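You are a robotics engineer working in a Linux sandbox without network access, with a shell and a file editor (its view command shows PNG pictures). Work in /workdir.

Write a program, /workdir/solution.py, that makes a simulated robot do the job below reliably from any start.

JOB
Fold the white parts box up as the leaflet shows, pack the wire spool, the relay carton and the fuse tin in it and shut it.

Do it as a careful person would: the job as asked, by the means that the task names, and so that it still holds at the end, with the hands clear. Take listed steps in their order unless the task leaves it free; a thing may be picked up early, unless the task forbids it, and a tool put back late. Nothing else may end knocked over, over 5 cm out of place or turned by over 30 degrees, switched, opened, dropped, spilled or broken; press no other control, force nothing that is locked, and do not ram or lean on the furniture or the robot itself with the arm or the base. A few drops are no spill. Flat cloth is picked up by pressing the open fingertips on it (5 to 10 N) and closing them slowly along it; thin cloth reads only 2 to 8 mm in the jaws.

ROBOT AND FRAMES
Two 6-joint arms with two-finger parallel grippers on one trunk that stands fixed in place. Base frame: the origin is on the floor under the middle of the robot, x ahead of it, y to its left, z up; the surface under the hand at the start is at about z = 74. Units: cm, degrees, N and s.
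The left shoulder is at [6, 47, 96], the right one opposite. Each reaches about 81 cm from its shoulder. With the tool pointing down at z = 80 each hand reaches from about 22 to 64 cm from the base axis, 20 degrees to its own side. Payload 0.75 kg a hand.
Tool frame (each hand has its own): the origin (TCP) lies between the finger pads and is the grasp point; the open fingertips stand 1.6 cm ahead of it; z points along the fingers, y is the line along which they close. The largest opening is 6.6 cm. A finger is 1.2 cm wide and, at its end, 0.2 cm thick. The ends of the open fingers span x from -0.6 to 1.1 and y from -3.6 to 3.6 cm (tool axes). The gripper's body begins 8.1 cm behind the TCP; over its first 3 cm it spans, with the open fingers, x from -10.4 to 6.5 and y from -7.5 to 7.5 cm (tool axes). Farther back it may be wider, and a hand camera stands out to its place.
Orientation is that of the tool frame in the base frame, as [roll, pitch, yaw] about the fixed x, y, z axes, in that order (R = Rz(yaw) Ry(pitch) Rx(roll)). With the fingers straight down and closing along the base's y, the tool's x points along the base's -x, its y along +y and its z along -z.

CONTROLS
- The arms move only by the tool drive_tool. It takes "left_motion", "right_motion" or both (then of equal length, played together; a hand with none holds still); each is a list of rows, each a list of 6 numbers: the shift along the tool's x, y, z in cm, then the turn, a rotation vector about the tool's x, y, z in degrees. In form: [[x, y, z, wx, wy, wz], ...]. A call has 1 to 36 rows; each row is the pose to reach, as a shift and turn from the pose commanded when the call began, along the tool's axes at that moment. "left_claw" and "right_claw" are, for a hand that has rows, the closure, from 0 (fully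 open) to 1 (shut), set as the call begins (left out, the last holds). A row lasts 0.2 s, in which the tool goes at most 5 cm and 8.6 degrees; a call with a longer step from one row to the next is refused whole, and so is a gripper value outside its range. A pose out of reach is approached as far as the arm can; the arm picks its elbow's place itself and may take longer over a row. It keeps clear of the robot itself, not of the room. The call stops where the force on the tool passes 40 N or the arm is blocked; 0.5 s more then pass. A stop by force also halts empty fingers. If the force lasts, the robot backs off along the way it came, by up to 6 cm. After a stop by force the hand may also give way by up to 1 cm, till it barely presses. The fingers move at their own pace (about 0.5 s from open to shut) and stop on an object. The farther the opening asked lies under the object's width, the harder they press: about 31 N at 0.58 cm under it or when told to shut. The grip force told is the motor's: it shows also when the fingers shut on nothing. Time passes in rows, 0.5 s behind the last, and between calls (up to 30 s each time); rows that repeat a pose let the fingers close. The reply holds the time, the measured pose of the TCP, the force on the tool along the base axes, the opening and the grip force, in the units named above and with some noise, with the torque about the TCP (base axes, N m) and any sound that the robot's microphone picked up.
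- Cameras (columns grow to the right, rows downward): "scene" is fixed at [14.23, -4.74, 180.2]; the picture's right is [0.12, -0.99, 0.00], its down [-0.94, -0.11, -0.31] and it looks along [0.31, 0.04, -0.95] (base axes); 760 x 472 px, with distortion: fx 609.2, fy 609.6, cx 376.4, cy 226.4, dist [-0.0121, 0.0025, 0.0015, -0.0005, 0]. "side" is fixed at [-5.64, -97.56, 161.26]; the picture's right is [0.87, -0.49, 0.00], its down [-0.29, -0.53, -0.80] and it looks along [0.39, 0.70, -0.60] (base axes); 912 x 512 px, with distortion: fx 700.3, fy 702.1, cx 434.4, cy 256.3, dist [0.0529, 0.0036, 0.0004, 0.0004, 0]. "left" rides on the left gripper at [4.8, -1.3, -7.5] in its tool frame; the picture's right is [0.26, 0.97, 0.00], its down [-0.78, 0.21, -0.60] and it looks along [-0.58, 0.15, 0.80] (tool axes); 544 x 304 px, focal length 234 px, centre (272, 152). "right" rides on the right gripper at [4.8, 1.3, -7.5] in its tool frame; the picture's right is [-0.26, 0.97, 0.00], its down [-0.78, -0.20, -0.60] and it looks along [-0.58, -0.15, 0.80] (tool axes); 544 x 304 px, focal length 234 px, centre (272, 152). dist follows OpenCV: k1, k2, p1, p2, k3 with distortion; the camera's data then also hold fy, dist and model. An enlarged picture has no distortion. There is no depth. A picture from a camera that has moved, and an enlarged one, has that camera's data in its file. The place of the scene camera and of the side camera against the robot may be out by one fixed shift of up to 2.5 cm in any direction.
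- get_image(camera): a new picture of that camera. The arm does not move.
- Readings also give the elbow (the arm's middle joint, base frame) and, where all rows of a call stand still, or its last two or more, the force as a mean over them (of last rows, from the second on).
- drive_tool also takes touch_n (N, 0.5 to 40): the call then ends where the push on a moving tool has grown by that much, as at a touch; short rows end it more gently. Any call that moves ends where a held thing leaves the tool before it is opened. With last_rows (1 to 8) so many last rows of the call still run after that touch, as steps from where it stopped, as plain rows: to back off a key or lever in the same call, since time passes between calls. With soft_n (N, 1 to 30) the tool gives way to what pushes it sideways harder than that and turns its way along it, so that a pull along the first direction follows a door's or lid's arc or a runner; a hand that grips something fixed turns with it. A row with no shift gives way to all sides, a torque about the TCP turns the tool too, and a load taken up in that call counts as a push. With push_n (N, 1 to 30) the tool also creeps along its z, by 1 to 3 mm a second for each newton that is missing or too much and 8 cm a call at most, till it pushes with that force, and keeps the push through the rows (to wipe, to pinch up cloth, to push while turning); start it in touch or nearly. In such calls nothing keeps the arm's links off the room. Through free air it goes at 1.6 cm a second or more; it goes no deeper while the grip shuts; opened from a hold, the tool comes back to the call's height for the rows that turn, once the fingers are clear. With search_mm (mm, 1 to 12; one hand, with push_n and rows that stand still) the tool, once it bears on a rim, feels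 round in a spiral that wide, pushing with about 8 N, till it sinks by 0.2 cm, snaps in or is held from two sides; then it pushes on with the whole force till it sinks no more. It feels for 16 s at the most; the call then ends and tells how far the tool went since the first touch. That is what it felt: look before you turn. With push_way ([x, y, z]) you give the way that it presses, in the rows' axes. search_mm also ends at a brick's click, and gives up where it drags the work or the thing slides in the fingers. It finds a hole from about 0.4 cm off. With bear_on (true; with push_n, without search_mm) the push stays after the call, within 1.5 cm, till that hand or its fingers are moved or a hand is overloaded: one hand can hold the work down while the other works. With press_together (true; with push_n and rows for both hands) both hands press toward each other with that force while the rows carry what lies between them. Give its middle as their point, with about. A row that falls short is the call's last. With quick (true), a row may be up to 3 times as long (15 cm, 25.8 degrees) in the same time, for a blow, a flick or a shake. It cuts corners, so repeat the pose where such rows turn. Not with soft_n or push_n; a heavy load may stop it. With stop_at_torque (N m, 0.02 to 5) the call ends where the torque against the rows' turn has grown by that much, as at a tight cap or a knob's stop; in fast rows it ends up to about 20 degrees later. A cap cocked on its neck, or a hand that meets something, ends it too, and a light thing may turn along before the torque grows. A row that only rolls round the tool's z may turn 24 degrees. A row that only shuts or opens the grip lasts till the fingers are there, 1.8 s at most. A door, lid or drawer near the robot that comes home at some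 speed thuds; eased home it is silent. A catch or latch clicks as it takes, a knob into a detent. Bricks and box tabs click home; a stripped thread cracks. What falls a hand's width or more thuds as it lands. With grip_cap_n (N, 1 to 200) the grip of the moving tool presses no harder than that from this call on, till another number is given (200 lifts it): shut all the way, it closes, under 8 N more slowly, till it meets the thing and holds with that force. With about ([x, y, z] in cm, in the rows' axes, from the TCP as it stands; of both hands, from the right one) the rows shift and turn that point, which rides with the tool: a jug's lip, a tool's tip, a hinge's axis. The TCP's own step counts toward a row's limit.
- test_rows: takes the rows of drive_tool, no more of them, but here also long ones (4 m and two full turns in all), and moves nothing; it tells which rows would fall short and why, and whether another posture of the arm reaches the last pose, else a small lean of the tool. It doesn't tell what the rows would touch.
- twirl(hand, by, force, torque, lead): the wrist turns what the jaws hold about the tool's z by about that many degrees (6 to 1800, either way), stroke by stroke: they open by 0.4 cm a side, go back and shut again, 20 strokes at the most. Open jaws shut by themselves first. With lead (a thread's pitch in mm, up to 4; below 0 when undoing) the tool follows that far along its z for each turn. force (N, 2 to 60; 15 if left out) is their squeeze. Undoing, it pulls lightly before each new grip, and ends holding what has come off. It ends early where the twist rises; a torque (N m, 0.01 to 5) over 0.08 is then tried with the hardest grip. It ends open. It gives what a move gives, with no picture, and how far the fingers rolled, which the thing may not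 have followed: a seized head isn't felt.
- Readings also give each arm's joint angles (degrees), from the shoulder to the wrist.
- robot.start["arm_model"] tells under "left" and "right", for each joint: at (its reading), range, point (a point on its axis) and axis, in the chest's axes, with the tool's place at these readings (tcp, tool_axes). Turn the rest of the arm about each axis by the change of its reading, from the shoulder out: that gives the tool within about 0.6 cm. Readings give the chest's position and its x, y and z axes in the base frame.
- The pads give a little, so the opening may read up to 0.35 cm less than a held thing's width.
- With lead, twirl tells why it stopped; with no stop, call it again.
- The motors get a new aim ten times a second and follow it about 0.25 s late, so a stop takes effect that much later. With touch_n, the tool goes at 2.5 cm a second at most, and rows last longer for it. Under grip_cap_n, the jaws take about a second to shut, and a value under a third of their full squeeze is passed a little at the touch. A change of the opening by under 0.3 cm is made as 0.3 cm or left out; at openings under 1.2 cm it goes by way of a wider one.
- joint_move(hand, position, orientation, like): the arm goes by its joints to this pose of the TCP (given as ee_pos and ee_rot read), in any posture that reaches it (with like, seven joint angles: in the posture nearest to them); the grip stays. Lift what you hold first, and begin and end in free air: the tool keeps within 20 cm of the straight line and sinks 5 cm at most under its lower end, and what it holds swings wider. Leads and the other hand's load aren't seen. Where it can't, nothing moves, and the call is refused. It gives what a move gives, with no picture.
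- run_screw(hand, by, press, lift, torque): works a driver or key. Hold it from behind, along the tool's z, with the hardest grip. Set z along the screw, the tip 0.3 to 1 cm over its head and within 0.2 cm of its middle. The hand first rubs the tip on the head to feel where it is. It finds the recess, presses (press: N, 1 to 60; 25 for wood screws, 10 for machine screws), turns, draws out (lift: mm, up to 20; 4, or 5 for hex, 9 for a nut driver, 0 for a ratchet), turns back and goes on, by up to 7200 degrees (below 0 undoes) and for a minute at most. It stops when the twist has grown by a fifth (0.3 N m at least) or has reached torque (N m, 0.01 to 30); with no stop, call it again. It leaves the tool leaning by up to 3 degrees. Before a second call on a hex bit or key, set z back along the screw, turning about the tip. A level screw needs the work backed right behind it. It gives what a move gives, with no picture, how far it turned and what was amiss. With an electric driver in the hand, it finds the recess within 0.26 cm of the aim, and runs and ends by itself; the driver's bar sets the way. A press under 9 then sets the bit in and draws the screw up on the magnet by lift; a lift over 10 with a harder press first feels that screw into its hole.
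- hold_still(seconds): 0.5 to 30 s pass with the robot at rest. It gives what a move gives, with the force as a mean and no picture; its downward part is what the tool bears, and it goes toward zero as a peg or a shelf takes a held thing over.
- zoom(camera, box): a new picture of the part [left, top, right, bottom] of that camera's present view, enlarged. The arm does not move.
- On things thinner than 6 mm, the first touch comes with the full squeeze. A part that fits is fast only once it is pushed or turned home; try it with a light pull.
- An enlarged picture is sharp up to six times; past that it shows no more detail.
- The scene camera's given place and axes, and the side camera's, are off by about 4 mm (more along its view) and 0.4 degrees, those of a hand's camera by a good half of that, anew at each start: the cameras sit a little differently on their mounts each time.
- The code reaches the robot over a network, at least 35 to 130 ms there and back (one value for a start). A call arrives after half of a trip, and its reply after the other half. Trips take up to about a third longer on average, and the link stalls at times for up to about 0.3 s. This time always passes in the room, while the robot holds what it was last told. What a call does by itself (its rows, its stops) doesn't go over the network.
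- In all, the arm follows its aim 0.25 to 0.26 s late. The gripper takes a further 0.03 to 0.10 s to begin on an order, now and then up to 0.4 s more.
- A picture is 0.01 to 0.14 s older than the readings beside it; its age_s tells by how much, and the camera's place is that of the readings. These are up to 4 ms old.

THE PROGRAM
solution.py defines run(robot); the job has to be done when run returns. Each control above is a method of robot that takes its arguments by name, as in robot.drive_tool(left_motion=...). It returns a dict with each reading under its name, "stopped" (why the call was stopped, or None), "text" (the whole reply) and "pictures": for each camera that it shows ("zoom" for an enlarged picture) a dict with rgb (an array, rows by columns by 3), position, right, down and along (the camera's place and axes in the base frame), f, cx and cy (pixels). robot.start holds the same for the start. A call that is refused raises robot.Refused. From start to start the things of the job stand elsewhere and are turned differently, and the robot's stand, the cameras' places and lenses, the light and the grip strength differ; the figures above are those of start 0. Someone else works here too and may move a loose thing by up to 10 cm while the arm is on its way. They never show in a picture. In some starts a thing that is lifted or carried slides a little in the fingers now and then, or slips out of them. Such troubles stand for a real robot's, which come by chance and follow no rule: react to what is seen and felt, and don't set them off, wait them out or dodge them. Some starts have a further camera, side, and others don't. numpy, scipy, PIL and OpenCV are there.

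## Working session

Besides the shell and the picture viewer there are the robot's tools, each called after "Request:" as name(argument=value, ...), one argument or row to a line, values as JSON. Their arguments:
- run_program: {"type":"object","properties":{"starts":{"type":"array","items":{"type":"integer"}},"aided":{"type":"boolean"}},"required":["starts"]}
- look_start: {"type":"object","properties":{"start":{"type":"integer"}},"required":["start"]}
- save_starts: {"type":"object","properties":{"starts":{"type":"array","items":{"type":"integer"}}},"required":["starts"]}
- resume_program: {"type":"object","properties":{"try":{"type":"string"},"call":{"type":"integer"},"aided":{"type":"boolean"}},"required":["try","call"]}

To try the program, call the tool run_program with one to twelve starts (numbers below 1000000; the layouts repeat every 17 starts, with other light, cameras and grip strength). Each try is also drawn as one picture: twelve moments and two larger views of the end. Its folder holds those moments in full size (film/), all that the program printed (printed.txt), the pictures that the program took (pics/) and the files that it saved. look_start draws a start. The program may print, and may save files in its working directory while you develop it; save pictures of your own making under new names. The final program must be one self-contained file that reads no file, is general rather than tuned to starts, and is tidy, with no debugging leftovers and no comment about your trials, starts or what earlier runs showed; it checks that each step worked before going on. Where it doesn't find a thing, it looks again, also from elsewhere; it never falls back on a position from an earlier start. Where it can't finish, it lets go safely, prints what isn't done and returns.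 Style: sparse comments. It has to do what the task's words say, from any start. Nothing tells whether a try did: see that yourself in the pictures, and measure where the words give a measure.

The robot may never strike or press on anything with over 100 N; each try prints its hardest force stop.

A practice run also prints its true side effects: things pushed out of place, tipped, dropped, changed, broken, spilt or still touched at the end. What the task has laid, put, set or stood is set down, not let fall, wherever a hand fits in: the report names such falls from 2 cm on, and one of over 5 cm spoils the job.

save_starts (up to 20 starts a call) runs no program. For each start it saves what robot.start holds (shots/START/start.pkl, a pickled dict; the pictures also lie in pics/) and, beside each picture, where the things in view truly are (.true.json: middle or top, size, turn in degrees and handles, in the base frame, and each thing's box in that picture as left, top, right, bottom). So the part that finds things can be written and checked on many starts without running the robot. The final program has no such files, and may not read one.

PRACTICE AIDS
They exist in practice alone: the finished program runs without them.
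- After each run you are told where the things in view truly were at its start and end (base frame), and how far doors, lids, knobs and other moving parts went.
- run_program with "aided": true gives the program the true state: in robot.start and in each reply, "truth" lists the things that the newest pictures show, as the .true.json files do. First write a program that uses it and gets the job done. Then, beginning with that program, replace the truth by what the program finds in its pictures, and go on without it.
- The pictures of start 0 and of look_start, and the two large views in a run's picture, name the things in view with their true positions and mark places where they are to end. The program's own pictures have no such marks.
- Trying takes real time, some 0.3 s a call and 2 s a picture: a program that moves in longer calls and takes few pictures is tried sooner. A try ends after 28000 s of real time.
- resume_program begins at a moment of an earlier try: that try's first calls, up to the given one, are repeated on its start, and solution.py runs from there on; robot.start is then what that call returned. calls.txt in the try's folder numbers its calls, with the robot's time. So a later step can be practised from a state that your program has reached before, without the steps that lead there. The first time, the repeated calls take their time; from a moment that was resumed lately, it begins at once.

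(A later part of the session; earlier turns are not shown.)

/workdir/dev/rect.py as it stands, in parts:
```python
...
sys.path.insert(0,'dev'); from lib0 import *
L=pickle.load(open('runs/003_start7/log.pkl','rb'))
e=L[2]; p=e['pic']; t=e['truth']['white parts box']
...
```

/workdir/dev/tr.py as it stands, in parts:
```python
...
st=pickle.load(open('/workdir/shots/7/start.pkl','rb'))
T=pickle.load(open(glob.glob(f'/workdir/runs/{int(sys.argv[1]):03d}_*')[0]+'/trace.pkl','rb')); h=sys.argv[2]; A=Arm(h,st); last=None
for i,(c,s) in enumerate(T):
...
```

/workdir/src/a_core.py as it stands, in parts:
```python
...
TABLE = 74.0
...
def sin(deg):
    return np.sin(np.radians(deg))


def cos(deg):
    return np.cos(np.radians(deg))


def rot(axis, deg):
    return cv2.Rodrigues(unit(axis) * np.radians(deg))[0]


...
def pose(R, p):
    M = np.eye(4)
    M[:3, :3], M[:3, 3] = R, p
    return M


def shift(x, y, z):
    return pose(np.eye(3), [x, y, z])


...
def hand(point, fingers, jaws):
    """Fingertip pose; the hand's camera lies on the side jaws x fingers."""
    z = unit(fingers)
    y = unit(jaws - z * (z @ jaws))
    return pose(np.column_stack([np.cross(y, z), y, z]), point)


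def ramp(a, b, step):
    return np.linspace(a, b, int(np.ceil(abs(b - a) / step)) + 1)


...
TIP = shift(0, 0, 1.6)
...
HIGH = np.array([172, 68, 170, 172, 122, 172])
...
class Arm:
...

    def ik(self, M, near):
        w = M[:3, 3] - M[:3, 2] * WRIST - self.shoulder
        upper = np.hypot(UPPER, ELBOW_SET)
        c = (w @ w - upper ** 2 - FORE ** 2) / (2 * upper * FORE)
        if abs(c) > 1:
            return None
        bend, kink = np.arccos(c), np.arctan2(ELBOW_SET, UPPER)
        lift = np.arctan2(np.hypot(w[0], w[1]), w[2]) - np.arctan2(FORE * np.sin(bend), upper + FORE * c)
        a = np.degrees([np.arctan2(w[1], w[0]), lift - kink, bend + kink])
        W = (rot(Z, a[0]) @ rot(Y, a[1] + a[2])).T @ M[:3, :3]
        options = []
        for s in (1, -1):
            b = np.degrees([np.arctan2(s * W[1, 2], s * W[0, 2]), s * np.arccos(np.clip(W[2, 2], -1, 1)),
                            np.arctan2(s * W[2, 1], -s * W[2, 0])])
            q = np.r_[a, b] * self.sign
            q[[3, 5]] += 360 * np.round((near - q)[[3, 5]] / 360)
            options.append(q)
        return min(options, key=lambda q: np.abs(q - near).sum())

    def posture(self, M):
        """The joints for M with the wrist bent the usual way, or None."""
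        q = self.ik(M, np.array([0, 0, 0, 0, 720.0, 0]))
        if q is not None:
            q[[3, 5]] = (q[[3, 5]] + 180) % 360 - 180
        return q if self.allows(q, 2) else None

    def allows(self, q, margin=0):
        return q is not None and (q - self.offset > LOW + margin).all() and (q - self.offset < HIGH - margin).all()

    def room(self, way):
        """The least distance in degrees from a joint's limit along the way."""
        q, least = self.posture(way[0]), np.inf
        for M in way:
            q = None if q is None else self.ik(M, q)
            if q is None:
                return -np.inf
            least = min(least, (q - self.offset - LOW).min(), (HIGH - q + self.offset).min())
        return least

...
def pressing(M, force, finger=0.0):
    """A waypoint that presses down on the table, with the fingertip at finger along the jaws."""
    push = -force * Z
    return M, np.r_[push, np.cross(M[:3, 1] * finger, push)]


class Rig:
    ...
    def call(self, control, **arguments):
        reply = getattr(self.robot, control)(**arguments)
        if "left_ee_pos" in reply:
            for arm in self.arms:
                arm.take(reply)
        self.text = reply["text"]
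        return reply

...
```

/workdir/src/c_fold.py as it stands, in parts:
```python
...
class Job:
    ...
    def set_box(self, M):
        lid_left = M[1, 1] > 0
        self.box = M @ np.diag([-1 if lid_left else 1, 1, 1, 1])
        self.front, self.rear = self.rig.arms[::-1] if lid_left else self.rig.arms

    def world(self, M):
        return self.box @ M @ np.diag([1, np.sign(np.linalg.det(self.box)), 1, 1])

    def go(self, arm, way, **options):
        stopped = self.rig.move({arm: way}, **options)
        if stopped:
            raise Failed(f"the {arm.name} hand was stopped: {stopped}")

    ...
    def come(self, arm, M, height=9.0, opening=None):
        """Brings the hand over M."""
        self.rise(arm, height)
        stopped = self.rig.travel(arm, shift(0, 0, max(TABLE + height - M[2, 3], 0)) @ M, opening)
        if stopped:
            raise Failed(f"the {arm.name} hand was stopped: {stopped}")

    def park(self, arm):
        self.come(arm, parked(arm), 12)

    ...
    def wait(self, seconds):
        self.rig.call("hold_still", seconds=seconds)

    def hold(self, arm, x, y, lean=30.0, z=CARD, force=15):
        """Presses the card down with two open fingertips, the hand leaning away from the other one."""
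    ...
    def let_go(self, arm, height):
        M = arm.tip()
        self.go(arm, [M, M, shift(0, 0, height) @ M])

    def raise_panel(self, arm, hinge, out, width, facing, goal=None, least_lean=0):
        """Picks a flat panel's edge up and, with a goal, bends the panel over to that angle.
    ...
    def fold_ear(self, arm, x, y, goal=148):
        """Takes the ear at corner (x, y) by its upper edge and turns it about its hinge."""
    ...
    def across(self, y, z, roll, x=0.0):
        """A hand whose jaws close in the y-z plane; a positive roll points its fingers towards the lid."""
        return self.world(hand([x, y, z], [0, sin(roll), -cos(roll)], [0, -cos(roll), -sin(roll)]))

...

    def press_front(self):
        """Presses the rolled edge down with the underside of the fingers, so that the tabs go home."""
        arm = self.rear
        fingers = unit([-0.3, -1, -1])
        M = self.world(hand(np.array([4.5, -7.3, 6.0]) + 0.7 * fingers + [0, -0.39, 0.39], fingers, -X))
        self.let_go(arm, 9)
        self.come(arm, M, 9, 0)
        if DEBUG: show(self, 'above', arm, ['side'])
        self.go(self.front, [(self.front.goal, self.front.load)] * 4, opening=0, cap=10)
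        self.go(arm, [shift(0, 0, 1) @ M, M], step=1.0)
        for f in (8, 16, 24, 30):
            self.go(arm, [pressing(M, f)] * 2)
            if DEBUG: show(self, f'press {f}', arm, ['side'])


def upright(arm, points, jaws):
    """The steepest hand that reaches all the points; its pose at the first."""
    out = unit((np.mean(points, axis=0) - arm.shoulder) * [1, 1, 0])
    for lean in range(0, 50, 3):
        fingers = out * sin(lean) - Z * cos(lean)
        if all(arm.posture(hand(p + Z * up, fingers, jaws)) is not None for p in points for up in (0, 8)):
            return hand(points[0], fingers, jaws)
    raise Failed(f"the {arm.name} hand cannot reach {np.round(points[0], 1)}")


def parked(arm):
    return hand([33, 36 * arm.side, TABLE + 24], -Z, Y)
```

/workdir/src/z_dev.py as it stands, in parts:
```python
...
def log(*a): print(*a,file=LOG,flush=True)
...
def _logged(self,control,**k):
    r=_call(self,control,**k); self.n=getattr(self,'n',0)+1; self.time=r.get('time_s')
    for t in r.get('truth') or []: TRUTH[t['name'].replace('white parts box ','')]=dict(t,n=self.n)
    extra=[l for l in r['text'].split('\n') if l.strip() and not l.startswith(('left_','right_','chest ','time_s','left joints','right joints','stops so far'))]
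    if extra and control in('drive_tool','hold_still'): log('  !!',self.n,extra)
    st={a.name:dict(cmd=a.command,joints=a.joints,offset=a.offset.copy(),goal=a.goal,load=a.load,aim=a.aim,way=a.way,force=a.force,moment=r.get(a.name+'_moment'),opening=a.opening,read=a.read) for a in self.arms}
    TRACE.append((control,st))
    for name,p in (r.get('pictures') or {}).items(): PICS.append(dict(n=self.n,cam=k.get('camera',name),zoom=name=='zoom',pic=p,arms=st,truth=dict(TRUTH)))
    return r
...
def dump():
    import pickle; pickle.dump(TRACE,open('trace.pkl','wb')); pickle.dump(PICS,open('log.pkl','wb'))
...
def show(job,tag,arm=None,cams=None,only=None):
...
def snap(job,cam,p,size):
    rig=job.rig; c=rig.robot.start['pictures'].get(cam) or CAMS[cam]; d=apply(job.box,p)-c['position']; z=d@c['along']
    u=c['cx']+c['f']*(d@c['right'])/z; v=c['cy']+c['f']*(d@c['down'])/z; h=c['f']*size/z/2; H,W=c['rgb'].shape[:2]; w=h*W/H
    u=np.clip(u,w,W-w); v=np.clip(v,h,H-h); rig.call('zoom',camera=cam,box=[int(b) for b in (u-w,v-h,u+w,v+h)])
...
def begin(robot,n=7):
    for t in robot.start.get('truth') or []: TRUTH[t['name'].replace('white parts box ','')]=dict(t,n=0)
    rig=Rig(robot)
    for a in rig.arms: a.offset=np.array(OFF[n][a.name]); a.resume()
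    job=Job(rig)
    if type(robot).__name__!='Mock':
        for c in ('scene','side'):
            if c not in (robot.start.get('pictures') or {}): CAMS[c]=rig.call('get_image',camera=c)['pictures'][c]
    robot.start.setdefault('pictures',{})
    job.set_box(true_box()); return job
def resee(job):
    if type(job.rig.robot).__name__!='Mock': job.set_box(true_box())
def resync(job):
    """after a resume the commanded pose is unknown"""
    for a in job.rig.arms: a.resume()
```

Request:
resume_program(
  try="038_start7",
  call=97,
  aided=true,
)

```text
start 7: the program ran to its end; ended at 337 s after 55 calls; force stops 0; side effects: parcel front is still touched; parcel inner is still touched; picture: runs/043_start7/film.png
truly, at the start (base frame, cm): white parts box middle [46.0, -1.4, 74.1], turned 172.0 degrees; wire spool middle [38.2, 43.4, 74.9], turned 162.0 degrees; white parts box inside top [45.9, -1.6, 74.3], turned 172.0 degrees; relay carton middle [58.8, -34.5, 74.9], turned 71.0 degrees; fuse tin middle [65.6, -20.0, 74.8], turned 46.0 degrees; white parts box right front ear middle [36.2, 10.3, 74.1], turned to -0.0 degrees (shut 90.0, open 0.0); white parts box right lid wing middle [32.9, -20.2, 74.1], turned to 0.0 degrees (shut 90.0, open 0.0); white parts box lid middle [43.1, -21.4, 74.1], turned to 0.0 degrees (shut 90.0, open 0.0); white parts box right side middle [34.8, 0.2, 74.1], turned to -0.0 degrees (shut 90.0, open 0.0); white parts box lid flap middle [41.8, -30.6, 74.1], turned to 0.0 degrees (shut 90.0, open 0.0); white parts box wall top middle [47.9, 11.7, 74.1], turned to -0.0 degrees (shut 90.0, open 0.0); white parts box front wall middle [47.4, 8.8, 74.1], turned to -0.0 degrees (shut 90.0, open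 0.0); white parts box right back ear middle [33.3, -10.0, 74.1], turned to 0.0 degrees (shut 90.0, open 0.0); white parts box inner wall middle [48.3, 14.7, 74.1], turned to -0.0 degrees (shut 90.0, open 0.0); white parts box back wall middle [44.5, -11.7, 74.1], turned to -0.0 degrees (shut 90.0, open 0.0); white parts box left lid wing middle [53.2, -23.1, 74.1], turned to 0.0 degrees (shut 90.0, open 0.0)
truly, at the end (base frame, cm): white parts box middle [39.6, 3.5, 74.1], turned -177.0 degrees; wire spool middle [38.2, 43.4, 74.9], turned 162.0 degrees; relay carton middle [58.8, -34.5, 74.9], turned 71.0 degrees; fuse tin middle [65.6, -20.0, 74.8], turned 46.0 degrees; white parts box left front ear middle [45.1, 11.2, 76.9], turned to 89.4 degrees (shut 90.0, open 0.0); white parts box inner wall middle [39.3, 9.4, 77.7], turned to 96.9 degrees (shut 90.0, open 0.0); white parts box front wall middle [39.2, 11.3, 76.8], turned to 88.0 degrees (shut 90.0, open 0.0); white parts box wall top middle [39.2, 11.1, 79.7], turned to 53.2 degrees (shut 90.0, open 0.0); white parts box right front ear middle [33.4, 10.5, 76.9], turned to 89.4 degrees (shut 90.0, open 0.0); white parts box left side middle [48.4, 4.0, 76.8], turned to 87.4 degrees (shut 90.0, open 0.0); white parts box right side middle [30.9, 3.0, 76.8], turned to 87.5 degrees (shut 90.0, open 0.0); white parts box left back ear middle [49.0, -6.2, 76.8], turned to -1.0 degrees (shut 90.0, open 0.0); white parts box back wall middle [40.2, -6.8, 74.1], turned to 0.0 degrees (shut 90.0, open 0.0); white parts box right back ear middle [31.0, -7.2, 76.8], turned to -8.6 degrees (shut 90.0, open 0.0); white parts box lid middle [40.7, -16.6, 74.1], turned to -0.0 degrees (shut 90.0, open 0.0); white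 parts box left lid wing middle [50.9, -16.4, 74.2], turned to 0.2 degrees (shut 90.0, open 0.0)
truly, parts that move: white parts box right front ear turns from 90 (shut) to 0 (open) degrees: -0 at the start, -0 to 91.1 on the way, 89.4 at the end; white parts box right lid wing turns from 90 (shut) to 0 (open) degrees: 0 at the start, 0 to 0.2 on the way, 0.2 at the end; white parts box lid turns from 90 (shut) to 0 (open) degrees: 0 at the start, -0.2 to 0 on the way, -0 at the end; white parts box right side turns from 90 (shut) to 0 (open) degrees: -0 at the start, -0 to 88.3 on the way, 87.5 at the end; white parts box lid flap turns from 90 (shut) to 0 (open) degrees: 0 at the start, 0 to 0.2 on the way, 0.2 at the end; white parts box wall top turns from 90 (shut) to 0 (open) degrees: -0 at the start, -0 to 67.5 on the way, 53.2 at the end; white parts box front wall turns from 90 (shut) to 0 (open) degrees: -0 at the start, -0.3 to 90.6 on the way, 88 at the end; white parts box right back ear turns from 90 (shut) to 0 (open) degrees: 0 at the start, -8.7 to 0 on the way, -8.6 at the end
```

```bash
cd /workdir; cat $(ls -d runs/* | tail -1)/out.txt | cut -c1-220 | sed 's/Lbe=-1 //; s/Rbe=-9 //'; tail -3 $(ls -d runs/* | tail -1)/calls.txt
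```

```text
12 rolled lean 0: 39.4,3.2,-178.0 iw=18 Lfe=87 Ls=83 Rfe=88 Rs=86 wt=14 | [  0.1 -15.4   1.5] err [ 0.13 -0.1  -0.15] r [ 1. -1.  1.] F [  6. -16.  27.] op 5.58
18 rolled lean 0: 39.4,3.1,-178.0 iw=37 Lfe=87 Ls=83 Rfe=88 Rs=86 wt=10 | [  0.  -15.1   1.9] err [ 0.01 -0.15 -0.15] r [ 1. -1.  2.] F [  5. -13.  26.] op 5.3
22 let go: 39.4,3.1,-178.0 iw=18 Lfe=87 Ls=83 Rfe=88 Rs=86 wt=1 | [ -0.1 -16.    0.6] err [-0.08  0.11  0.04] r [-0.  0.  0.] F [-2.  3. -2.] op 6.55
28 front up: 39.5,3.0,-178.0 fw=90 iw=34 Lfe=90 Ls=83 Rfe=90 Rs=85 wt=8 | [-4.6 -7.8  6.9] err [-0.12  0.12  0.28] r [0. 0. 0.] F [ 3. -2.  3.] op 6.59
30 front over: 39.5,3.0,-178.0 fw=90 iw=98 Lfe=91 Ls=83 Rfe=91 Rs=85 wt=13 | [-4.6 -7.3  4.8] err [-0.09 -0.12 -0.08] r [-0.  0.  0.] F [ 2. -3.  3.] op 6.59
32 front 126: 39.5,3.0,-178.0 fw=90 iw=117 Lfe=90 Ls=84 Rfe=90 Rs=85 wt=11 | [-4.5 -6.5  3.8] err [-0.03 -0.   -0.1 ] r [-0.  0.  0.] F [-0.  2.  6.] op 4.33
34 wiped: 39.5,3.0,-178.0 fw=90 iw=119 Lfe=90 Ls=86 Rfe=90 Rs=86 wt=30 | [-4.5 -6.3  2.6] err [-0.03  1.02  1.32] r [ 1.  1. -0.] F [-1.  2. 15.] op 2.61
36 clamped: 39.5,3.0,-178.0 fw=91 iw=123 Lfe=90 Ls=87 Rfe=90 Rs=87 wt=54 | [-4.5 -7.1  2.3] err [-0.04  0.27  0.96] r [ 0.  1. -0.] F [ 3. -2. 10.] op 0.94
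39 above: 39.5,3.0,-178.0 fw=90 iw=121 Lfe=90 Ls=88 Rfe=90 Rs=88 wt=59 | [ 4.6 -8.1  9.3] err [0.25 0.11 0.26] r [-0. -0.  0.] F [2. 3. 2.] op 0.0
43 press 8: 39.6,3.0,-178.0 fw=90 iw=119 Lfe=90 Ls=88 Rfe=90 Rs=88 wt=60 | [ 4.5 -8.   5.5] err [ 0.17  0.13 -0.4 ] r [0. 0. 0.] F [-3. -3.  8.] op 0.0
45 press 16: 39.6,3.0,-178.0 fw=90 iw=118 Lfe=90 Ls=88 Rfe=90 Rs=88 wt=61 | [ 4.5 -8.1  5.5] err [ 0.18  0.11 -0.38] r [1. 0. 1.] F [-4. -6. 13.] op 0.0
47 press 24: 39.6,3.0,-178.0 fw=90 iw=115 Lfe=90 Ls=88 Rfe=90 Rs=88 wt=65 | [ 4.6 -8.   5.5] err [ 0.24  0.15 -0.36] r [1. 1. 1.] F [-4. -6. 19.] op 0.0
49 press 30: 39.6,3.0,-178.0 fw=90 iw=113 Lfe=90 Ls=88 Rfe=90 Rs=88 wt=67 | [ 4.5 -8.   5.5] err [ 0.19  0.2  -0.36] r [1. 1. 1.] F [-5. -6. 26.] op 0.0
52 F open: 39.6,3.0,-178.0 fw=90 iw=92 Lfe=90 Ls=88 Rfe=90 Rs=88 wt=68 | [-4.7 -6.9  2.2] err [-0.16  0.48  0.86] r [ 1.  1. -0.] F [ 2.  1. -0.] op 2.96
54 L up: 39.6,3.5,-177.0 fw=88 iw=97 Lfe=89 Ls=87 Rfe=89 Rs=88 wt=53 | [ 4.7 -8.2  8.5] err [ 0.1  -0.19 -0.09] r [-0.  0.  0.] F [ 1.  0. -2.] op 0.0
150 336.3 s drive_tool
151 336.4 s get_image
152 336.6 s zoom
```

```bash
cd /workdir; python3 - <<'E'
s=open('src/z_dev.py').read()
s=s.replace("way=a.way,","way=a.way,bias=a.bias.copy(),")
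s=s.replace("    TRACE.append((control,st))","    st['box']=JOB[0].box if JOB else None\n    TRACE.append((control,st))").replace("CAMS={}","CAMS={}; JOB=[]").replace("    job=Job(rig)\n","    job=Job(rig); JOB.append(job)\n")
a=s.index("def resync")
s=s[:a]+'''def restore(job):
    """after a resume: the arms' commanded state, as put in by dev/at"""
    if type(job.rig.robot).__name__=='Mock':
        m=job.rig.robot
        for a in job.rig.arms: m.c[a.name]=np.array(STATE[a.name]['cmd']); m.q[a.name]=a.ik(m.c[a.name]@TIP,np.array(STATE[a.name]['joints']))
        job.rig.call('get_image',camera='scene'); job.set_box(np.array(STATE['truebox']))
    for a in job.rig.arms:
        s={k:np.array(v) for k,v in STATE[a.name].items()}
        a.command,a.goal,a.load,a.aim,a.way,a.offset=s['cmd'],s['goal'],s['load'],s['aim'],s['way'],s['offset']; a.bias=s.get('bias',np.zeros(6))
'''
open('src/z_dev.py','w').write(s)
E
cat > dev/at <<'E'
#!/usr/bin/env python3
"""at RUN N: writes src/y_state.py with the arms' state after the program's N-th call of that run; prints the call to resume from"""
import sys,pickle,glob,numpy as np
d=glob.glob(f'/workdir/runs/{int(sys.argv[1]):03d}_*')[0]; T=pickle.load(open(d+'/trace.pkl','rb')); n=int(sys.argv[2]) if len(sys.argv)>2 else len(T)
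st=T[n-1][1]; S={h:{k:np.asarray(v).tolist() for k,v in st[h].items()} for h in ('left','right')}
P=[p for p in pickle.load(open(d+'/log.pkl','rb')) if p['n']<=n and 'white parts box' in p['truth']]
t=P[-1]['truth']['white parts box']; a=np.radians(t['yaw']); S['truebox']=[[np.cos(a),-np.sin(a),0,t['centre'][0]],[np.sin(a),np.cos(a),0,t['centre'][1]],[0,0,1,74],[0,0,0,1]]
S['truebox']=np.array(S['truebox']).tolist()
open('/workdir/src/y_state.py','w').write('STATE='+repr(S)+'\n')
last=int(open(d+'/calls.txt').read().strip().split('\n')[-1].split()[0]); print(d.split('/')[-1],'call',last-len(T)+n)
E
chmod +x dev/at; sed -i 's#src/z_dev.py#src/y_state.py src/z_dev.py#' dev/mk; dev/at 43 39
cat > dev/x6.py <<'E'
DEBUG=True
def run(robot):
    job=begin(robot); restore(job); rig=job.rig; F,L=job.front,job.rear; arm=L; self=job; O=['fw','wt','iw','Rs','Ls']
    try:
        e=21; fingers=np.array([0,-cos(e),-sin(e)]); up=np.array([0,-sin(e),cos(e)])
        M=self.world(hand(np.array([5.5,-7.0,5.9])+1.5*fingers+0.87*up,fingers,-up))
        log(arm.posture(M))
        self.come(arm,M,12,0)
        self.go(self.front, [(self.front.goal, self.front.load)] * 4, opening=0, cap=10)
        self.go(arm, [shift(0, 0, 1) @ M], step=1.0); snap(job,'side',[3,-5,4],25)
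        for f in (0,8, 16, 24, 30):
            self.go(arm, [pressing(M, f)] * 2)
            show(self, f'press {f}', arm, ['side'],O)
        snap(job,'side',[3,-5,4],25)
        job.go(F,[F.goal]*3,opening=3); show(job,'F open',F,['side'],O); job.let_go(L,3); show(job,'L up',L,['side'],O); snap(job,'side',[0,-5,2],30)
    except Failed as e: log('FAILED',e); print(e)
    finally: dump()
E
dev/mk x6.py 7; cat /tmp/mock/out.txt | head -3
```

```text
043_start7 call 136
the right hand cannot reach [34.5 11.2 86. ]
calls 2 time 1 {'hands': {1: -0.2}}
[ 53.5   51.9   85.06 -63.52 -40.48 -49.13]
FAILED the right hand cannot reach [34.5 11.2 86. ]
```

```bash
cd /workdir; python3 - <<'E'
s=open('dev/x6.py').read()
a=s.index("        e=21"); b=s.index("        log(arm")
s=s[:a]+"        M=self.world(hand([6.0,-7.15,5.95],[-0.25,-0.45,-1],-X))\n"+s[b:]
s=s.replace("self.come(arm,M,12,0)","self.come(arm,M,9,0)")
open('dev/x6.py','w').write(s)
E
dev/mk x6.py 7; cat /tmp/mock/out.txt | head -1
```

```text
calls 21 time 14 {'hands': {1: -0.4}}
[ 64.69  47.42  67.81  -1.31  37.55 156.31]
```

Request:
resume_program(
  try="043_start7",
  call=136,
  aided=true,
)

```text
start 7: the program ran to its end; ended at 339 s after 21 calls; force stops 0; side effects: none; picture: runs/044_start7/film.png
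truly, at the start (base frame, cm): white parts box middle [46.0, -1.4, 74.1], turned 172.0 degrees; wire spool middle [38.2, 43.4, 74.9], turned 162.0 degrees; white parts box inside top [45.9, -1.6, 74.3], turned 172.0 degrees; relay carton middle [58.8, -34.5, 74.9], turned 71.0 degrees; fuse tin middle [65.6, -20.0, 74.8], turned 46.0 degrees; white parts box right front ear middle [36.2, 10.3, 74.1], turned to -0.0 degrees (shut 90.0, open 0.0); white parts box right lid wing middle [32.9, -20.2, 74.1], turned to 0.0 degrees (shut 90.0, open 0.0); white parts box lid middle [43.1, -21.4, 74.1], turned to 0.0 degrees (shut 90.0, open 0.0); white parts box right side middle [34.8, 0.2, 74.1], turned to -0.0 degrees (shut 90.0, open 0.0); white parts box lid flap middle [41.8, -30.6, 74.1], turned to 0.0 degrees (shut 90.0, open 0.0); white parts box wall top middle [47.9, 11.7, 74.1], turned to -0.0 degrees (shut 90.0, open 0.0); white parts box front wall middle [47.4, 8.8, 74.1], turned to -0.0 degrees (shut 90.0, open 0.0); white parts box right back ear middle [33.3, -10.0, 74.1], turned to 0.0 degrees (shut 90.0, open 0.0); white parts box inner wall middle [48.3, 14.7, 74.1], turned to -0.0 degrees (shut 90.0, open 0.0); white parts box back wall middle [44.5, -11.7, 74.1], turned to -0.0 degrees (shut 90.0, open 0.0); white parts box left lid wing middle [53.2, -23.1, 74.1], turned to 0.0 degrees (shut 90.0, open 0.0)
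truly, at the end (base frame, cm): white parts box middle [39.6, 3.0, 74.2], turned -178.0 degrees; wire spool middle [38.2, 43.4, 74.9], turned 162.0 degrees; white parts box inside top [39.6, 2.8, 74.3], turned -178.0 degrees; relay carton middle [58.8, -34.5, 74.9], turned 71.0 degrees; fuse tin middle [65.6, -20.0, 74.8], turned 46.0 degrees; white parts box left front ear middle [45.1, 10.5, 76.9], turned to 89.6 degrees (shut 90.0, open 0.0); white parts box inner wall middle [39.4, 10.0, 76.9], turned to 96.7 degrees (shut 90.0, open 0.0); white parts box front wall middle [39.4, 10.7, 76.8], turned to 89.5 degrees (shut 90.0, open 0.0); white parts box wall top middle [39.4, 10.4, 79.5], turned to 82.4 degrees (shut 90.0, open 0.0); white parts box left side middle [48.3, 3.2, 76.8], turned to 88.9 degrees (shut 90.0, open 0.0); white parts box right side middle [30.9, 2.8, 76.8], turned to 88.9 degrees (shut 90.0, open 0.0); white parts box right back ear middle [30.7, -7.5, 76.8], turned to -8.6 degrees (shut 90.0, open 0.0); white parts box left back ear middle [48.6, -7.0, 76.8], turned to -0.9 degrees (shut 90.0, open 0.0); white parts box back wall middle [39.9, -7.3, 74.2], turned to -0.1 degrees (shut 90.0, open 0.0); white parts box lid middle [40.1, -17.1, 74.1], turned to 0.1 degrees (shut 90.0, open 0.0); white parts box right lid wing middle [29.9, -17.7, 74.2], turned to 0.2 degrees (shut 90.0, open 0.0)
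truly, parts that move: white parts box right front ear turns from 90 (shut) to 0 (open) degrees: -0 at the start, -0 to 91.1 on the way, 89.6 at the end; white parts box right lid wing turns from 90 (shut) to 0 (open) degrees: 0 at the start, 0 to 0.2 on the way, 0.2 at the end; white parts box lid turns from 90 (shut) to 0 (open) degrees: 0 at the start, -0.2 to 0.1 on the way, 0.1 at the end; white parts box right side turns from 90 (shut) to 0 (open) degrees: -0 at the start, -0 to 88.9 on the way, 88.9 at the end; white parts box lid flap turns from 90 (shut) to 0 (open) degrees: 0 at the start, 0 to 0.2 on the way, 0.2 at the end; white parts box wall top turns from 90 (shut) to 0 (open) degrees: -0 at the start, -0 to 82.4 on the way, 82.4 at the end; white parts box front wall turns from 90 (shut) to 0 (open) degrees: -0 at the start, -0.3 to 90.6 on the way, 89.5 at the end; white parts box right back ear turns from 90 (shut) to 0 (open) degrees: 0 at the start, -8.7 to 0 on the way, -8.6 at the end
```

```bash
cd /workdir; cat $(ls -d runs/* | tail -1)/out.txt | cut -c1-220 | sed 's/Lbe=-1 //; s/Rbe=-9 //'
```

```text
[ 64.69  47.42  67.81  -1.31  37.55 156.31]
7 press 0: 39.6,3.0,-178.0 fw=90 iw=119 Ls=88 Rs=88 wt=60 | [ 6.2 -7.2  6. ] err [ 0.16 -0.06  0.01] r [0. 0. 0.] F [-0. -0.  1.] op 0.0
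9 press 8: 39.6,3.0,-178.0 fw=90 iw=119 Ls=88 Rs=88 wt=60 | [ 6.2 -7.   5.8] err [ 0.21  0.11 -0.16] r [ 0. -0.  0.] F [-0. -1.  8.] op 0.0
11 press 16: 39.6,3.0,-178.0 fw=90 iw=119 Ls=88 Rs=88 wt=61 | [ 6.3 -6.8  5.7] err [ 0.29  0.33 -0.25] r [ 1. -1.  0.] F [-1. -2. 15.] op 0.0
13 press 24: 39.6,3.0,-178.0 fw=90 iw=116 Ls=88 Rs=88 wt=64 | [ 6.3 -6.8  5.7] err [ 0.3   0.34 -0.28] r [ 1. -1. -0.] F [-2. -5. 22.] op 0.0
15 press 30: 39.6,3.0,-178.0 fw=90 iw=110 Ls=88 Rs=88 wt=70 | [ 6.3 -6.7  5.6] err [ 0.3   0.4  -0.35] r [ 1. -1. -0.] F [-4. -7. 27.] op 0.0
  !! 17 ['heard: click, click']
18 F open: 39.6,3.0,-178.0 fw=90 iw=97 Ls=89 Rs=89 wt=82 | [-4.6 -7.1  2.1] err [-0.22  0.38  0.78] r [ 1.  1. -0.] F [-1. -1. -1.] op 2.96
20 L up: 39.6,3.0,-178.0 fw=90 iw=97 Ls=89 Rs=89 wt=82 | [ 6.3 -6.6  8.4] err [-0.02  0.05 -0.09] r [-0.  0. -0.] F [-1. -1. -1.] op 0.0
```

```bash
cd /workdir; python3 - <<'E'
s=open('src/c_fold.py').read()
a=s.index("    def press_front("); b=s.index("def upright(")
s=s[:a]+'''    def press_front(self):
        """Presses the rolled edge down while the clamp eases, so that the tabs click home."""
        arm = self.rear
        M = self.world(hand([6.0, -7.15, 5.8], [-0.25, -0.45, -1], -X))
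        self.let_go(arm, 9)
        self.come(arm, M, 9, 0)
        self.go(arm, [shift(0, 0, 1) @ M, M] + [pressing(M, f) for f in (10, 20, 28, 28)], step=1.0)
        self.go(self.front, [(self.front.goal, self.front.load)] * 4, opening=1.6)
        if DEBUG: show(self, 'pressed', arm, ['side'])
        self.let_go(arm, 4)

    def slide(self, target):
        """Slides the tray to the target pose by its front wall."""
        arm = self.front
        M = self.across(-7.33, 2.5, 0, -4.5)
        self.go(arm, [M] * 6, opening=0, cap=200)
        self.go(arm, [pressing(M, 3), pressing(target @ np.linalg.inv(self.box) @ M, 3)], step=1.0, turn=2)
        self.box = target
        self.go(arm, [arm.goal] * 3 + [shift(0, 0, 6) @ arm.goal], opening=3)

    def under(self, y, z, lean=50):
        """The rear hand leaning back, with the upper corners of its fingertips at (y, z)."""
        return self.world(hand([0, y + 0.55 * cos(lean), z - 0.55 * sin(lean)], [0, -sin(lean), -cos(lean)], -X))

    def raise_back(self):
        """Gets under the raised flap and swings the lid up until the back wall stands."""
        arm = self.rear
        self.come(arm, self.under(33.5, 1.1), 8, 3)
        way = [self.under(33.5, 1.1), self.under(30.8, 1.1)]
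        for a in ramp(4, 100, 4):
            radius = np.interp(a, (4, 40, 100), (23.1, 21.5, 19))
            way.append(self.under(7.66 + radius * cos(a), radius * sin(a)))
        self.go(arm, way, step=1.5)
        self.wait(10)
        if DEBUG: show(self, 'back up', arm, ['side', 'scene'])
        self.go(arm, way[:9:-1] + [shift(*self.box[:3, 1] * 4) @ way[10]])
        if DEBUG: show(self, 'back free', arm, ['side', 'scene'])

    def fold_wing(self, x, wall, lid, goal=150, tilt=20):
        """Takes the wing on side x by its end and turns it about its hinge."""
        arm = self.rear

        def held(angle, wall, facing=None, back=0):
            along, normal = np.array([0, cos(wall + lid), sin(wall + lid)]), np.array([0, -sin(wall + lid), cos(wall + lid)])
            radial = x * X * cos(angle) + normal * sin(angle)
            fingers = -along * cos(tilt) - radial * sin(tilt)
            point = [8.21 * x, 7.66 + 5.3 * cos(wall), 0.15 + 5.3 * sin(wall)] + along * 10.9 + radial * 3.1
            return self.world(hand(point - fingers * back, fingers, np.cross(along, radial) * (facing or way_round)))

        def path(steep, facing=None):
            return [held(0, w, facing) for w in ramp(wall, steep, 5)] + [held(a, steep, facing) for a in ramp(0, goal, 6)]

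        steep, way_round = max(((w, f) for w in (60, 70, 80) for f in (1, -1)), key=lambda c: arm.room(path(*c)))
        if DEBUG: log('wing', steep, way_round, arm.room(path(steep)))
        self.come(arm, held(0, wall, back=5), 20, 5)
        self.go(arm, [held(0, wall, back=5), held(0, wall)], step=1.5)
        self.go(arm, [held(0, wall)] * 7, opening=0, cap=20)
        if DEBUG: show(self, 'wing taken', arm, ['side', 'scene'])
        self.go(arm, path(steep), turn=7)
        self.wait(10)
        if DEBUG: show(self, 'wing bent', arm, ['side', 'scene'])
        self.go(arm, [held(a, steep) for a in ramp(goal, 90, 6)] + [held(90, w) for w in ramp(steep, wall, 5)], turn=7)
        self.go(arm, [held(90, wall)] * 2 + [held(90, wall, back=10)], opening=2.5)
        if DEBUG: show(self, 'wing free', arm, ['side', 'scene'])


'''+s[b:]
open('src/c_fold.py','w').write(s)
E
dev/at 44 20
cat > dev/x7.py <<'E'
DEBUG=True
def ang(n,d): return TRUTH[n]['now'] if type(JOB[0].rig.robot).__name__!='Mock' else d
def run(robot):
    job=begin(robot); restore(job); rig=job.rig; F,L=job.front,job.rear
    try:
        job.park(L)
        job.slide(pose(rot(Z,180),[37,-3,TABLE])); show(job,'slid',F,['scene']); resee(job)
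        job.hold(F,0,-7.2,z=5.65,force=18); show(job,'held',F,['side'])
        job.fold_ear(L,-1,1); job.fold_ear(L,1,1); show(job,'ears',L,['scene']); resee(job)
        job.raise_panel(L,(0,27.26),Y,4.6,-1); resee(job)
        job.raise_back(); resee(job)
        for x in (-1,1): job.fold_wing(x,ang('back wall',52),ang('lid',0)); resee(job)
    except Failed as e: log('FAILED',e); print(e)
    finally: dump()
E
dev/mk x7.py 7; grep -E "^wing|FAIL" /tmp/mock/out.txt
```

```text
044_start7 call 156
the right hand cannot reach [ 24.4 -22.8  89.7]
calls 70 time 132 {}
wing 60 1 26.50043698301836
wing 80 1 16.841057392169084
FAILED the right hand cannot reach [ 24.4 -22.8  89.7]
```

```bash
cd /workdir; cat > dev/t.py <<'E'
import pickle
exec(open('/workdir/src/a_core.py').read()); exec(open('/workdir/src/c_fold.py').read())
np.set_printoptions(precision=0,suppress=True,linewidth=200)
class R: start=pickle.load(open('/workdir/shots/7/start.pkl','rb'))
job=Job(Rig(R)); arm=job.rig.arms[1]
for c in ((37,-3),(39,-1)):
  job.set_box(pose(rot(Z,180),[*c,TABLE]))
  for x in (1,-1):
    for tilt in (0,20):
      for f in (1,-1):
        def held(angle, wall, back=0):
            along, normal = np.array([0, cos(wall), sin(wall)]), np.array([0, -sin(wall), cos(wall)])
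            radial = x * X * cos(angle) + normal * sin(angle)
            fingers = -along * cos(tilt) - radial * sin(tilt)
            point = [8.21 * x, 7.66 + 5.3 * cos(wall), 0.15 + 5.3 * sin(wall)] + along * 10.9 + radial * 3.1
            return job.world(hand(point - fingers * back, fingers, np.cross(along, radial) * f))
        way=[held(0,52,5),held(0,52),held(0,70)]+[held(a,70) for a in ramp(0,150,10)]
        q=arm.posture(way[0]); q=arm.ik(way[0],np.array([0,0,0,0,720.,0])) if q is None else q; Q=[]
        for M in way:
            q=arm.ik(M,q); Q.append(q)
        print(c,x,tilt,f,round(arm.room(way)),Q[0],Q[2],Q[10],Q[-1])
E
python3 dev/t.py
```

```text
Traceback (most recent call last):
  File "/workdir/dev/t.py", line 21, in <module>
    print(c,x,tilt,f,round(arm.room(way)),Q[0],Q[2],Q[10],Q[-1])
                     ~~~~~^^^^^^^^^^^^^^^
OverflowError: cannot convert float infinity to integer
```

```bash
cd /workdir; sed -i 's/round(arm.room(way))/np.round(arm.room(way))/' dev/t.py; python3 dev/t.py
```

```text
(37, -3) 1 0 1 -inf [ 27. -14. 142.  51.  45. 171.] [ 50.  -1. 124.  19.  43. 218.] [ 50.   4. 116.  18.  46. 290.] [ 44.   7. 113.  19.  48. 363.]
(37, -3) 1 0 -1 -11.0 [ 27. -14. 142.  51.  45.  -9.] [ 50.  -1. 124.  19.  43.  38.] [ 50.   4. 116.  18.  46. 110.] [ 44.   7. 113.  19.  48. 183.]
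(37, -3) 1 20 1 14.0 [  46.  -26.  156. -136.  -13.   13.] [ 63.  -6. 133. -20.  28. -98.] [ 60.  10. 105.  -6.  61. -46.] [42. 19. 95. 19. 74.  2.]
(37, -3) 1 20 -1 -27.0 [ 46. -26. 156.  44.  13.  13.] [ 63.  -6. 133. 160. -28. -98.] [ 60.  10. 105. 174. -61. -46.] [ 42.  19.  95. 199. -74.   2.]
(37, -3) -1 0 1 38.0 [13. 22. 95. 43. 61. -8.] [29. 29. 79. 20. 63. 21.] [ 33.  28.  79.  19.  63. -44.] [  34.   21.   91.   20.   57. -125.]
(37, -3) -1 0 -1 -inf [ 13.  22.  95.  43.  61. 172.] [ 29.  29.  79.  20.  63. 201.] [ 33.  28.  79.  19.  63. 136.] [34. 21. 91. 20. 57. 55.]
(37, -3) -1 20 1 20.0 [12. 40. 67. 40. 90. -1.] [26. 45. 54. 26. 92. 21.] [ 38.  41.  54.   5.  89. -34.] [ 44.  17.  98.  -7.  46. -99.]
(37, -3) -1 20 -1 -inf [ 12.  40.  67.  40.  90. 179.] [ 26.  45.  54.  26.  92. 201.] [ 38.  41.  54.   5.  89. 146.] [44. 17. 98. -7. 46. 81.]
(39, -1) 1 0 1 -12.0 [  29.   -9.  137. -129.  -44.   -7.] [  50.    4.  118. -161.  -44.   38.] [  50.    9.  110. -163.  -48.  110.] [  44.   12.  106. -161.  -49.  184.]
(39, -1) 1 0 -1 -12.0 [ 29.  -9. 137.  51.  44.  -7.] [ 50.   4. 118.  19.  44.  38.] [ 50.   9. 110.  17.  48. 110.] [ 44.  12. 106.  19.  49. 184.]
(39, -1) 1 20 1 19.0 [  46.  -20.  151. -130.  -12.    7.] [  61.   -1.  127.  -18.   28. -102.] [ 59.  15.  98.  -6.  63. -47.] [42. 24. 87. 19. 77.  4.]
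(39, -1) 1 20 -1 -27.0 [ 46. -20. 151.  50.  12.   7.] [  61.   -1.  127.  162.  -28. -102.] [ 59.  15.  98. 174. -63. -47.] [ 42.  24.  87. 199. -77.   4.]
(39, -1) -1 0 1 33.0 [15. 26. 88. 42. 62. -4.] [30. 35. 70. 19. 66. 24.] [ 34.  34.  70.  18.  66. -42.] [  35.   26.   83.   19.   60. -123.]
(39, -1) -1 0 -1 -inf [ 15.  26.  88.  42.  62. 176.] [ 30.  35.  70.  19.  66. 204.] [ 34.  34.  70.  18.  66. 138.] [35. 26. 83. 19. 60. 57.]Traceback (most recent call last):
  File "/workdir/dev/t.py", line 20, in <module>
    q=arm.ik(M,q); Q.append(q)
  File "<string>", line 152, in ik
TypeError: unsupported operand type(s) for -: 'NoneType' and 'float'
```

```bash
cd /workdir; python3 - <<'E'
s=open('src/a_core.py').read()
s=s.replace('''    def ik(self, M, near):
''','''    def ik(self, M, near=None):
        """The joints for M nearest to the given ones; with none given, the wrist bends the usual way."""
''').replace('''            q = np.r_[a, b] * self.sign
            q[[3, 5]]''','''            q = np.r_[a, b] * self.sign
            if near is None:
                return q
            q[[3, 5]]''')
a=s.index("    def posture(");b=s.index("    def allows(")
s=s[:a]+'''    def posture(self, M):
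        q = self.ik(M)
        return q if self.allows(q, 2) else None

'''+s[b:]
s=s.replace("(HIGH - q + self.offset).min())","(HIGH - q + self.offset).min(), q[4] - 12)").replace("from a joint's limit along","from a joint's limit or a straight wrist along")
open('src/a_core.py','w').write(s)
s=open('src/c_fold.py').read()
s=s.replace("goal=150, tilt=20):","goal=150):").replace("            fingers = -along * cos(tilt)","            tilt = np.interp(angle, (30, 130), (4, 25))\n            fingers = -along * cos(tilt)")
s=s.replace("for w in (60, 70, 80) for f in (1, -1)), key=lambda c: arm.room(path(*c)))","for w in (55, 65, 75) for f in (1, -1)),\n                               key=lambda c: arm.room([held(0, wall, c[1], 5)] + path(*c)))")
open('src/c_fold.py','w').write(s)
E
dev/mk x7.py 7; grep -E "^wing|FAIL" /tmp/mock/out.txt
```

```text
calls 82 time 150 {}
wing 75 1 27.874090955835257
wing 55 -1 10.030823425878568
```

Request:
resume_program(
  try="044_start7",
  call=156,
  aided=true,
)

```text
start 7: the program ran to its end; ended at 554 s after 82 calls; force stops 0; side effects: parcel roll is still touched; picture: runs/045_start7/film.png
truly, at the start (base frame, cm): white parts box middle [46.0, -1.4, 74.1], turned 172.0 degrees; wire spool middle [38.2, 43.4, 74.9], turned 162.0 degrees; white parts box inside top [45.9, -1.6, 74.3], turned 172.0 degrees; relay carton middle [58.8, -34.5, 74.9], turned 71.0 degrees; fuse tin middle [65.6, -20.0, 74.8], turned 46.0 degrees; white parts box right front ear middle [36.2, 10.3, 74.1], turned to -0.0 degrees (shut 90.0, open 0.0); white parts box right lid wing middle [32.9, -20.2, 74.1], turned to 0.0 degrees (shut 90.0, open 0.0); white parts box lid middle [43.1, -21.4, 74.1], turned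 to 0.0 degrees (shut 90.0, open 0.0); white parts box right side middle [34.8, 0.2, 74.1], turned to -0.0 degrees (shut 90.0, open 0.0); white parts box lid flap middle [41.8, -30.6, 74.1], turned to 0.0 degrees (shut 90.0, open 0.0); white parts box wall top middle [47.9, 11.7, 74.1], turned to -0.0 degrees (shut 90.0, open 0.0); white parts box front wall middle [47.4, 8.8, 74.1], turned to -0.0 degrees (shut 90.0, open 0.0); white parts box right back ear middle [33.3, -10.0, 74.1], turned to 0.0 degrees (shut 90.0, open 0.0); white parts box inner wall middle [48.3, 14.7, 74.1], turned to -0.0 degrees (shut 90.0, open 0.0); white parts box back wall middle [44.5, -11.7, 74.1], turned to -0.0 degrees (shut 90.0, open 0.0); white parts box left lid wing middle [53.2, -23.1, 74.1], turned to 0.0 degrees (shut 90.0, open 0.0)
truly, at the end (base frame, cm): white parts box middle [37.5, -2.8, 74.1], turned -177.0 degrees; wire spool middle [38.2, 43.4, 74.9], turned 162.0 degrees; white parts box inside top [37.5, -3.0, 74.3], turned -177.0 degrees; relay carton middle [58.8, -34.5, 74.9], turned 71.0 degrees; fuse tin middle [65.6, -20.0, 74.8], turned 46.0 degrees; white parts box wall top middle [37.1, 4.5, 79.5], turned to 80.4 degrees (shut 90.0, open 0.0); white parts box front wall middle [37.1, 4.8, 76.8], turned to 89.7 degrees (shut 90.0, open 0.0); white parts box inner wall middle [37.1, 4.1, 76.9], turned to 98.7 degrees (shut 90.0, open 0.0); white parts box lid flap middle [38.8, -26.9, 88.4], turned to -3.9 degrees (shut 90.0, open 0.0); white parts box right side middle [28.9, -3.3, 76.8], turned to 91.2 degrees (shut 90.0, open 0.0); white parts box left side middle [46.2, -2.4, 76.8], turned to 88.9 degrees (shut 90.0, open 0.0); white parts box right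 lid wing middle [30.0, -19.1, 84.2], turned to 87.1 degrees (shut 90.0, open 0.0); white parts box right back ear middle [32.2, -10.5, 76.7], turned to 87.9 degrees (shut 90.0, open 0.0); white parts box left back ear middle [43.7, -9.9, 76.9], turned to 88.4 degrees (shut 90.0, open 0.0); white parts box lid middle [38.4, -19.8, 82.4], turned to -1.8 degrees (shut 90.0, open 0.0); white parts box back wall middle [38.0, -12.4, 76.0], turned to 42.6 degrees (shut 90.0, open 0.0)
truly, parts that move: white parts box right front ear turns from 90 (shut) to 0 (open) degrees: -0 at the start, -0 to 89.6 on the way, 89.6 at the end; white parts box right lid wing turns from 90 (shut) to 0 (open) degrees: 0 at the start, 0 to 146.2 on the way, 87.1 at the end; white parts box lid turns from 90 (shut) to 0 (open) degrees: 0 at the start, -6.8 to 14.5 on the way, -1.8 at the end; white parts box right side turns from 90 (shut) to 0 (open) degrees: -0 at the start, -0 to 91.5 on the way, 91.2 at the end; white parts box lid flap turns from 90 (shut) to 0 (open) degrees: 0 at the start, -27.9 to 49.5 on the way, -3.9 at the end; white parts box wall top turns from 90 (shut) to 0 (open) degrees: -0 at the start, -0 to 82.4 on the way, 80.4 at the end; white parts box front wall turns from 90 (shut) to 0 (open) degrees: -0 at the start, -0 to 90.5 on the way, 89.7 at the end; white parts box right back ear turns from 90 (shut) to 0 (open) degrees: 0 at the start, -8.6 to 146.3 on the way, 87.9 at the end
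```

```bash
cd /workdir; cat > dev/o <<'E'
#!/bin/bash
# o [names to drop]: the newest out.txt
d=$(ls -d /workdir/runs/* | tail -1); s=""; for n in "$@"; do s="$s s/ $n?*=-*[0-9]*//;"; done
sed "$s" $d/out.txt | cut -c1-230; echo $d; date
E
chmod +x dev/o; dev/o Lfe Rfe fw wt iw
```

```text
7 slid: 37.0,-2.7,-180.0 Lbe=-1 Ls=89 Rbe=-9 Rs=89 | [-4.5 -7.3  8.7] err [0.02 0.01 0.22] r [ 0. -0.  0.] F [ 0. -1. -2.] op 3.04
10 held: 37.0,-2.7,-180.0 Lbe=-1 Ls=89 Rbe=-9 Rs=89 | [ 0.2 -7.7  5.4] err [ 0.2  -0.46 -0.48] r [-1.  0. -1.] F [-1. -0. 20.] op 3.04
14 ear taken: 37.0,-2.7,-180.0 Ls=89 Rbe=-9 Rs=89 | [-8.6 10.8  3.6] err [0.09 0.06 0.  ] r [ 0. -0. -0.] F [-2. -0. -0.] op 0.2
17 ear bent: 37.1,-2.7,-179.0 Lbe=148 Ls=89 Rbe=-9 Rs=89 | [-6.8  4.3  3.6] err [ 0.07 -0.11 -0.03] r [ 0. -0.  1.] F [3. 3. 2.] op 0.2
24 ear taken: 37.2,-2.7,-179.0 Lbe=88 Ls=89 Rbe=-1 Rs=90 | [ 8.6 10.5  3.7] err [-0.04 -0.25  0.07] r [-0. -0.  0.] F [2. 3. 3.] op 0.2
27 ear bent: 37.2,-2.6,-179.0 Lbe=88 Ls=89 Rbe=146 Rs=91 | [6.8 4.8 3.6] err [-0.01  0.39  0.  ] r [ 1. -1. -0.] F [4. 7. 4.] op 0.2
30 ears: 37.2,-2.6,-179.0 Lbe=88 Ls=89 Rbe=87 Rs=91 | [5.2 7.3 8.6] err [-0.09 -0.03 -0.04] r [-0.  0. -0.] F [ 0. -0. -1.] op 2.5
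35 rolled lean 0: 37.2,-2.6,-179.0 Lbe=88 Ls=89 flap=5 Rbe=87 Rs=91 | [ 0.1 28.6  1.3] err [ 0.11 -0.08 -0.24] r [-2. -1. -2.] F [ 4. 12. 25.] op 4.41
41 rolled lean 0: 37.2,-2.6,-179.0 Lbe?=88 Ls=89 flap=50 Rbe=87 Rs=91 | [-0.  28.5  1.7] err [-0.03  0.14 -0.09] r [-2. -1. -2.] F [ 3. 10. 29.] op 4.72
45 let go: 37.2,-2.6,-179.0 Lbe=88 Ls=89 flap=24 Rbe=87 Rs=91 | [ 0.  29.5  0.5] err [ 0.    0.16 -0.07] r [0. 0. 0.] F [-2. -2. -2.] op 5.89
52 back up: 37.2,-2.6,-179.0 bw=90 Lbe?=88 Ls=89 lid=14 flap=26 Rbe=90 Rs=91 | [-0.2  4.6 18.6] err [-0.17 -0.1   0.31] r [-1.  0. -1.] F [0. 2. 2.] op 3.0
55 back free: 37.2,-2.6,-179.0 bw?=42 Lbe=88 Ls=89 flap=25 Rbe=88 Rs=91 | [ 0.1 29.6 12.2] err [ 0.13  0.06 -0.09] r [ 0. -0. -0.] F [2. 0. 2.] op 3.0
wing 65 1 26.38135947290752
61 wing taken: 37.2,-2.7,-179.0 bw=42 Lbe=88 Ls=89 flap=25 Rbe=88 Rs=91 | [-11.3  19.6  10.9] err [ 0.03 -0.01 -0.23] r [ 0.  0. -0.] F [1. 0. 2.] op 0.2
65 wing bent: 37.3,-2.7,-178.0 tilt 1 bw=62 Lbe=88 Lw=147 Ls=89 lid=2 flap=-28 Rbe?=88 Rs=91 | [-5.4 13.3 15.3] err [ 0.11  0.25 -0.22] r [ 0. -1. -1.] F [-1. -2. -1.] op 0.23
69 wing free: 37.3,-2.7,-178.0 bw=42 Lbe=88 Lw=88 Ls=89 lid=-2 flap=-6 Rbe=88 Rs=91 | [-8.3 22.5 22. ] err [-0.14 -0.14  0.02] r [-0.  0.  0.] F [-1.  0. -1.] op 2.5
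wing 55 -1 14.260197407825162
74 wing taken: 37.3,-2.8,-178.0 bw=42 Lbe=88 Lw?=88 Ls=89 lid=-2 flap=-6 Rbe=88 Rs=91 | [11.2 19.9 10.8] err [-0.13 -0.05  0.05] r [ 0.  0. -0.] F [2. 3. 3.] op 0.2
78 wing bent: 37.6,-2.8,-177.0 bw=59 Lbe?=88 Lw=87 Ls=89 lid=-7 flap=-20 Rbe=88 Rw=146 Rs=91 | [ 5.9 16.3 14.3] err [0.33 0.29 0.16] r [ 0. -0.  2.] F [6. 6. 4.] op 0.23
82 wing free: 37.5,-2.8,-177.0 bw=43 Lbe=88 Lw?=87 Ls=89 lid=-2 flap=-4 Rbe=88 Rw=87 Rs=91 | [ 8.  23.5 21.3] err [-0.23  0.13 -0.15] r [-0.  0.  0.] F [-0.  0. -2.] op 2.5
/workdir/runs/045_start7
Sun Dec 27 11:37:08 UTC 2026
```

```bash
cd /workdir; python3 - <<'E'
s=open('src/c_fold.py').read()
b=s.index("def upright(")
s=s[:b].rstrip('\n')+'''

    def fold_flap(self, wall, lid, flap, goal=166):
        """Takes the flap, lays the lid back while turning the flap up, and presses the flap over."""
        arm = self.rear

        def ray(angle):
            return np.array([cos(angle), sin(angle)])

        def held(wall, lid, slope, back=0):
            point = [7.66, 0.15] + 5.3 * ray(wall) + 14.3 * ray(wall + lid) + (3.0 + back) * ray(slope)
            return self.across(*point, slope - 90)

        def pushing(angle):
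            point = [27.26, 0.15] + 3.4 * ray(angle) + 0.15 * ray(angle - 90)
            return self.across(point[0] - 1.2, point[1], 0), np.r_[self.box[:3, :3] @ [0, *(3 * ray(angle + 90))], 0, 0, 0]

        slope = wall + lid + flap
        self.come(arm, held(wall, lid, slope, 5), 20, 5)
        self.go(arm, [held(wall, lid, slope, 5), held(wall, lid, slope)], step=1.5)
        self.go(arm, [arm.goal] * 7, opening=0, cap=20)
        if DEBUG: show(self, 'flap taken', arm, ['side', 'scene'])
        self.go(arm, [held(wall * (1 - t), lid * (1 - t), slope + (100 - slope) * t) for t in ramp(0, 1, 0.06)])
        if DEBUG: show(self, 'laid back', arm, ['side', 'scene'])
        self.go(arm, [pushing(100)] * 2 + [pushing(a) for a in ramp(100, goal, 5)], opening=2.4)
        self.wait(10)
        if DEBUG: show(self, 'flap bent', arm, ['side', 'scene'])
        self.go(arm, [pushing(a)[0] for a in ramp(goal, 95, 6)] + [self.across(27.5, 4, 0), self.across(27.5, 12, 0)], opening=5)
        if DEBUG: show(self, 'flap free', arm, ['side', 'scene'])


'''+s[b:]
open('src/c_fold.py','w').write(s)
E
dev/at 45
cat > dev/x8.py <<'E'
DEBUG=True
def ang(n,d): return TRUTH[n]['now'] if type(JOB[0].rig.robot).__name__!='Mock' else d
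def run(robot):
    job=begin(robot); restore(job); rig=job.rig; F,L=job.front,job.rear
    try:
        show(job,'now',L,['side','scene'])
        job.fold_flap(ang('back wall',42),ang('lid',0),ang('lid flap',0)); snap(job,'side',[0,15,3],45)
    except Failed as e: log('FAILED',e); print(e)
    finally: dump()
E
dev/mk x8.py 7; grep -E "^wing|FAIL" /tmp/mock/out.txt
```

```text
045_start7 call 238
calls 19 time 23 {}
```

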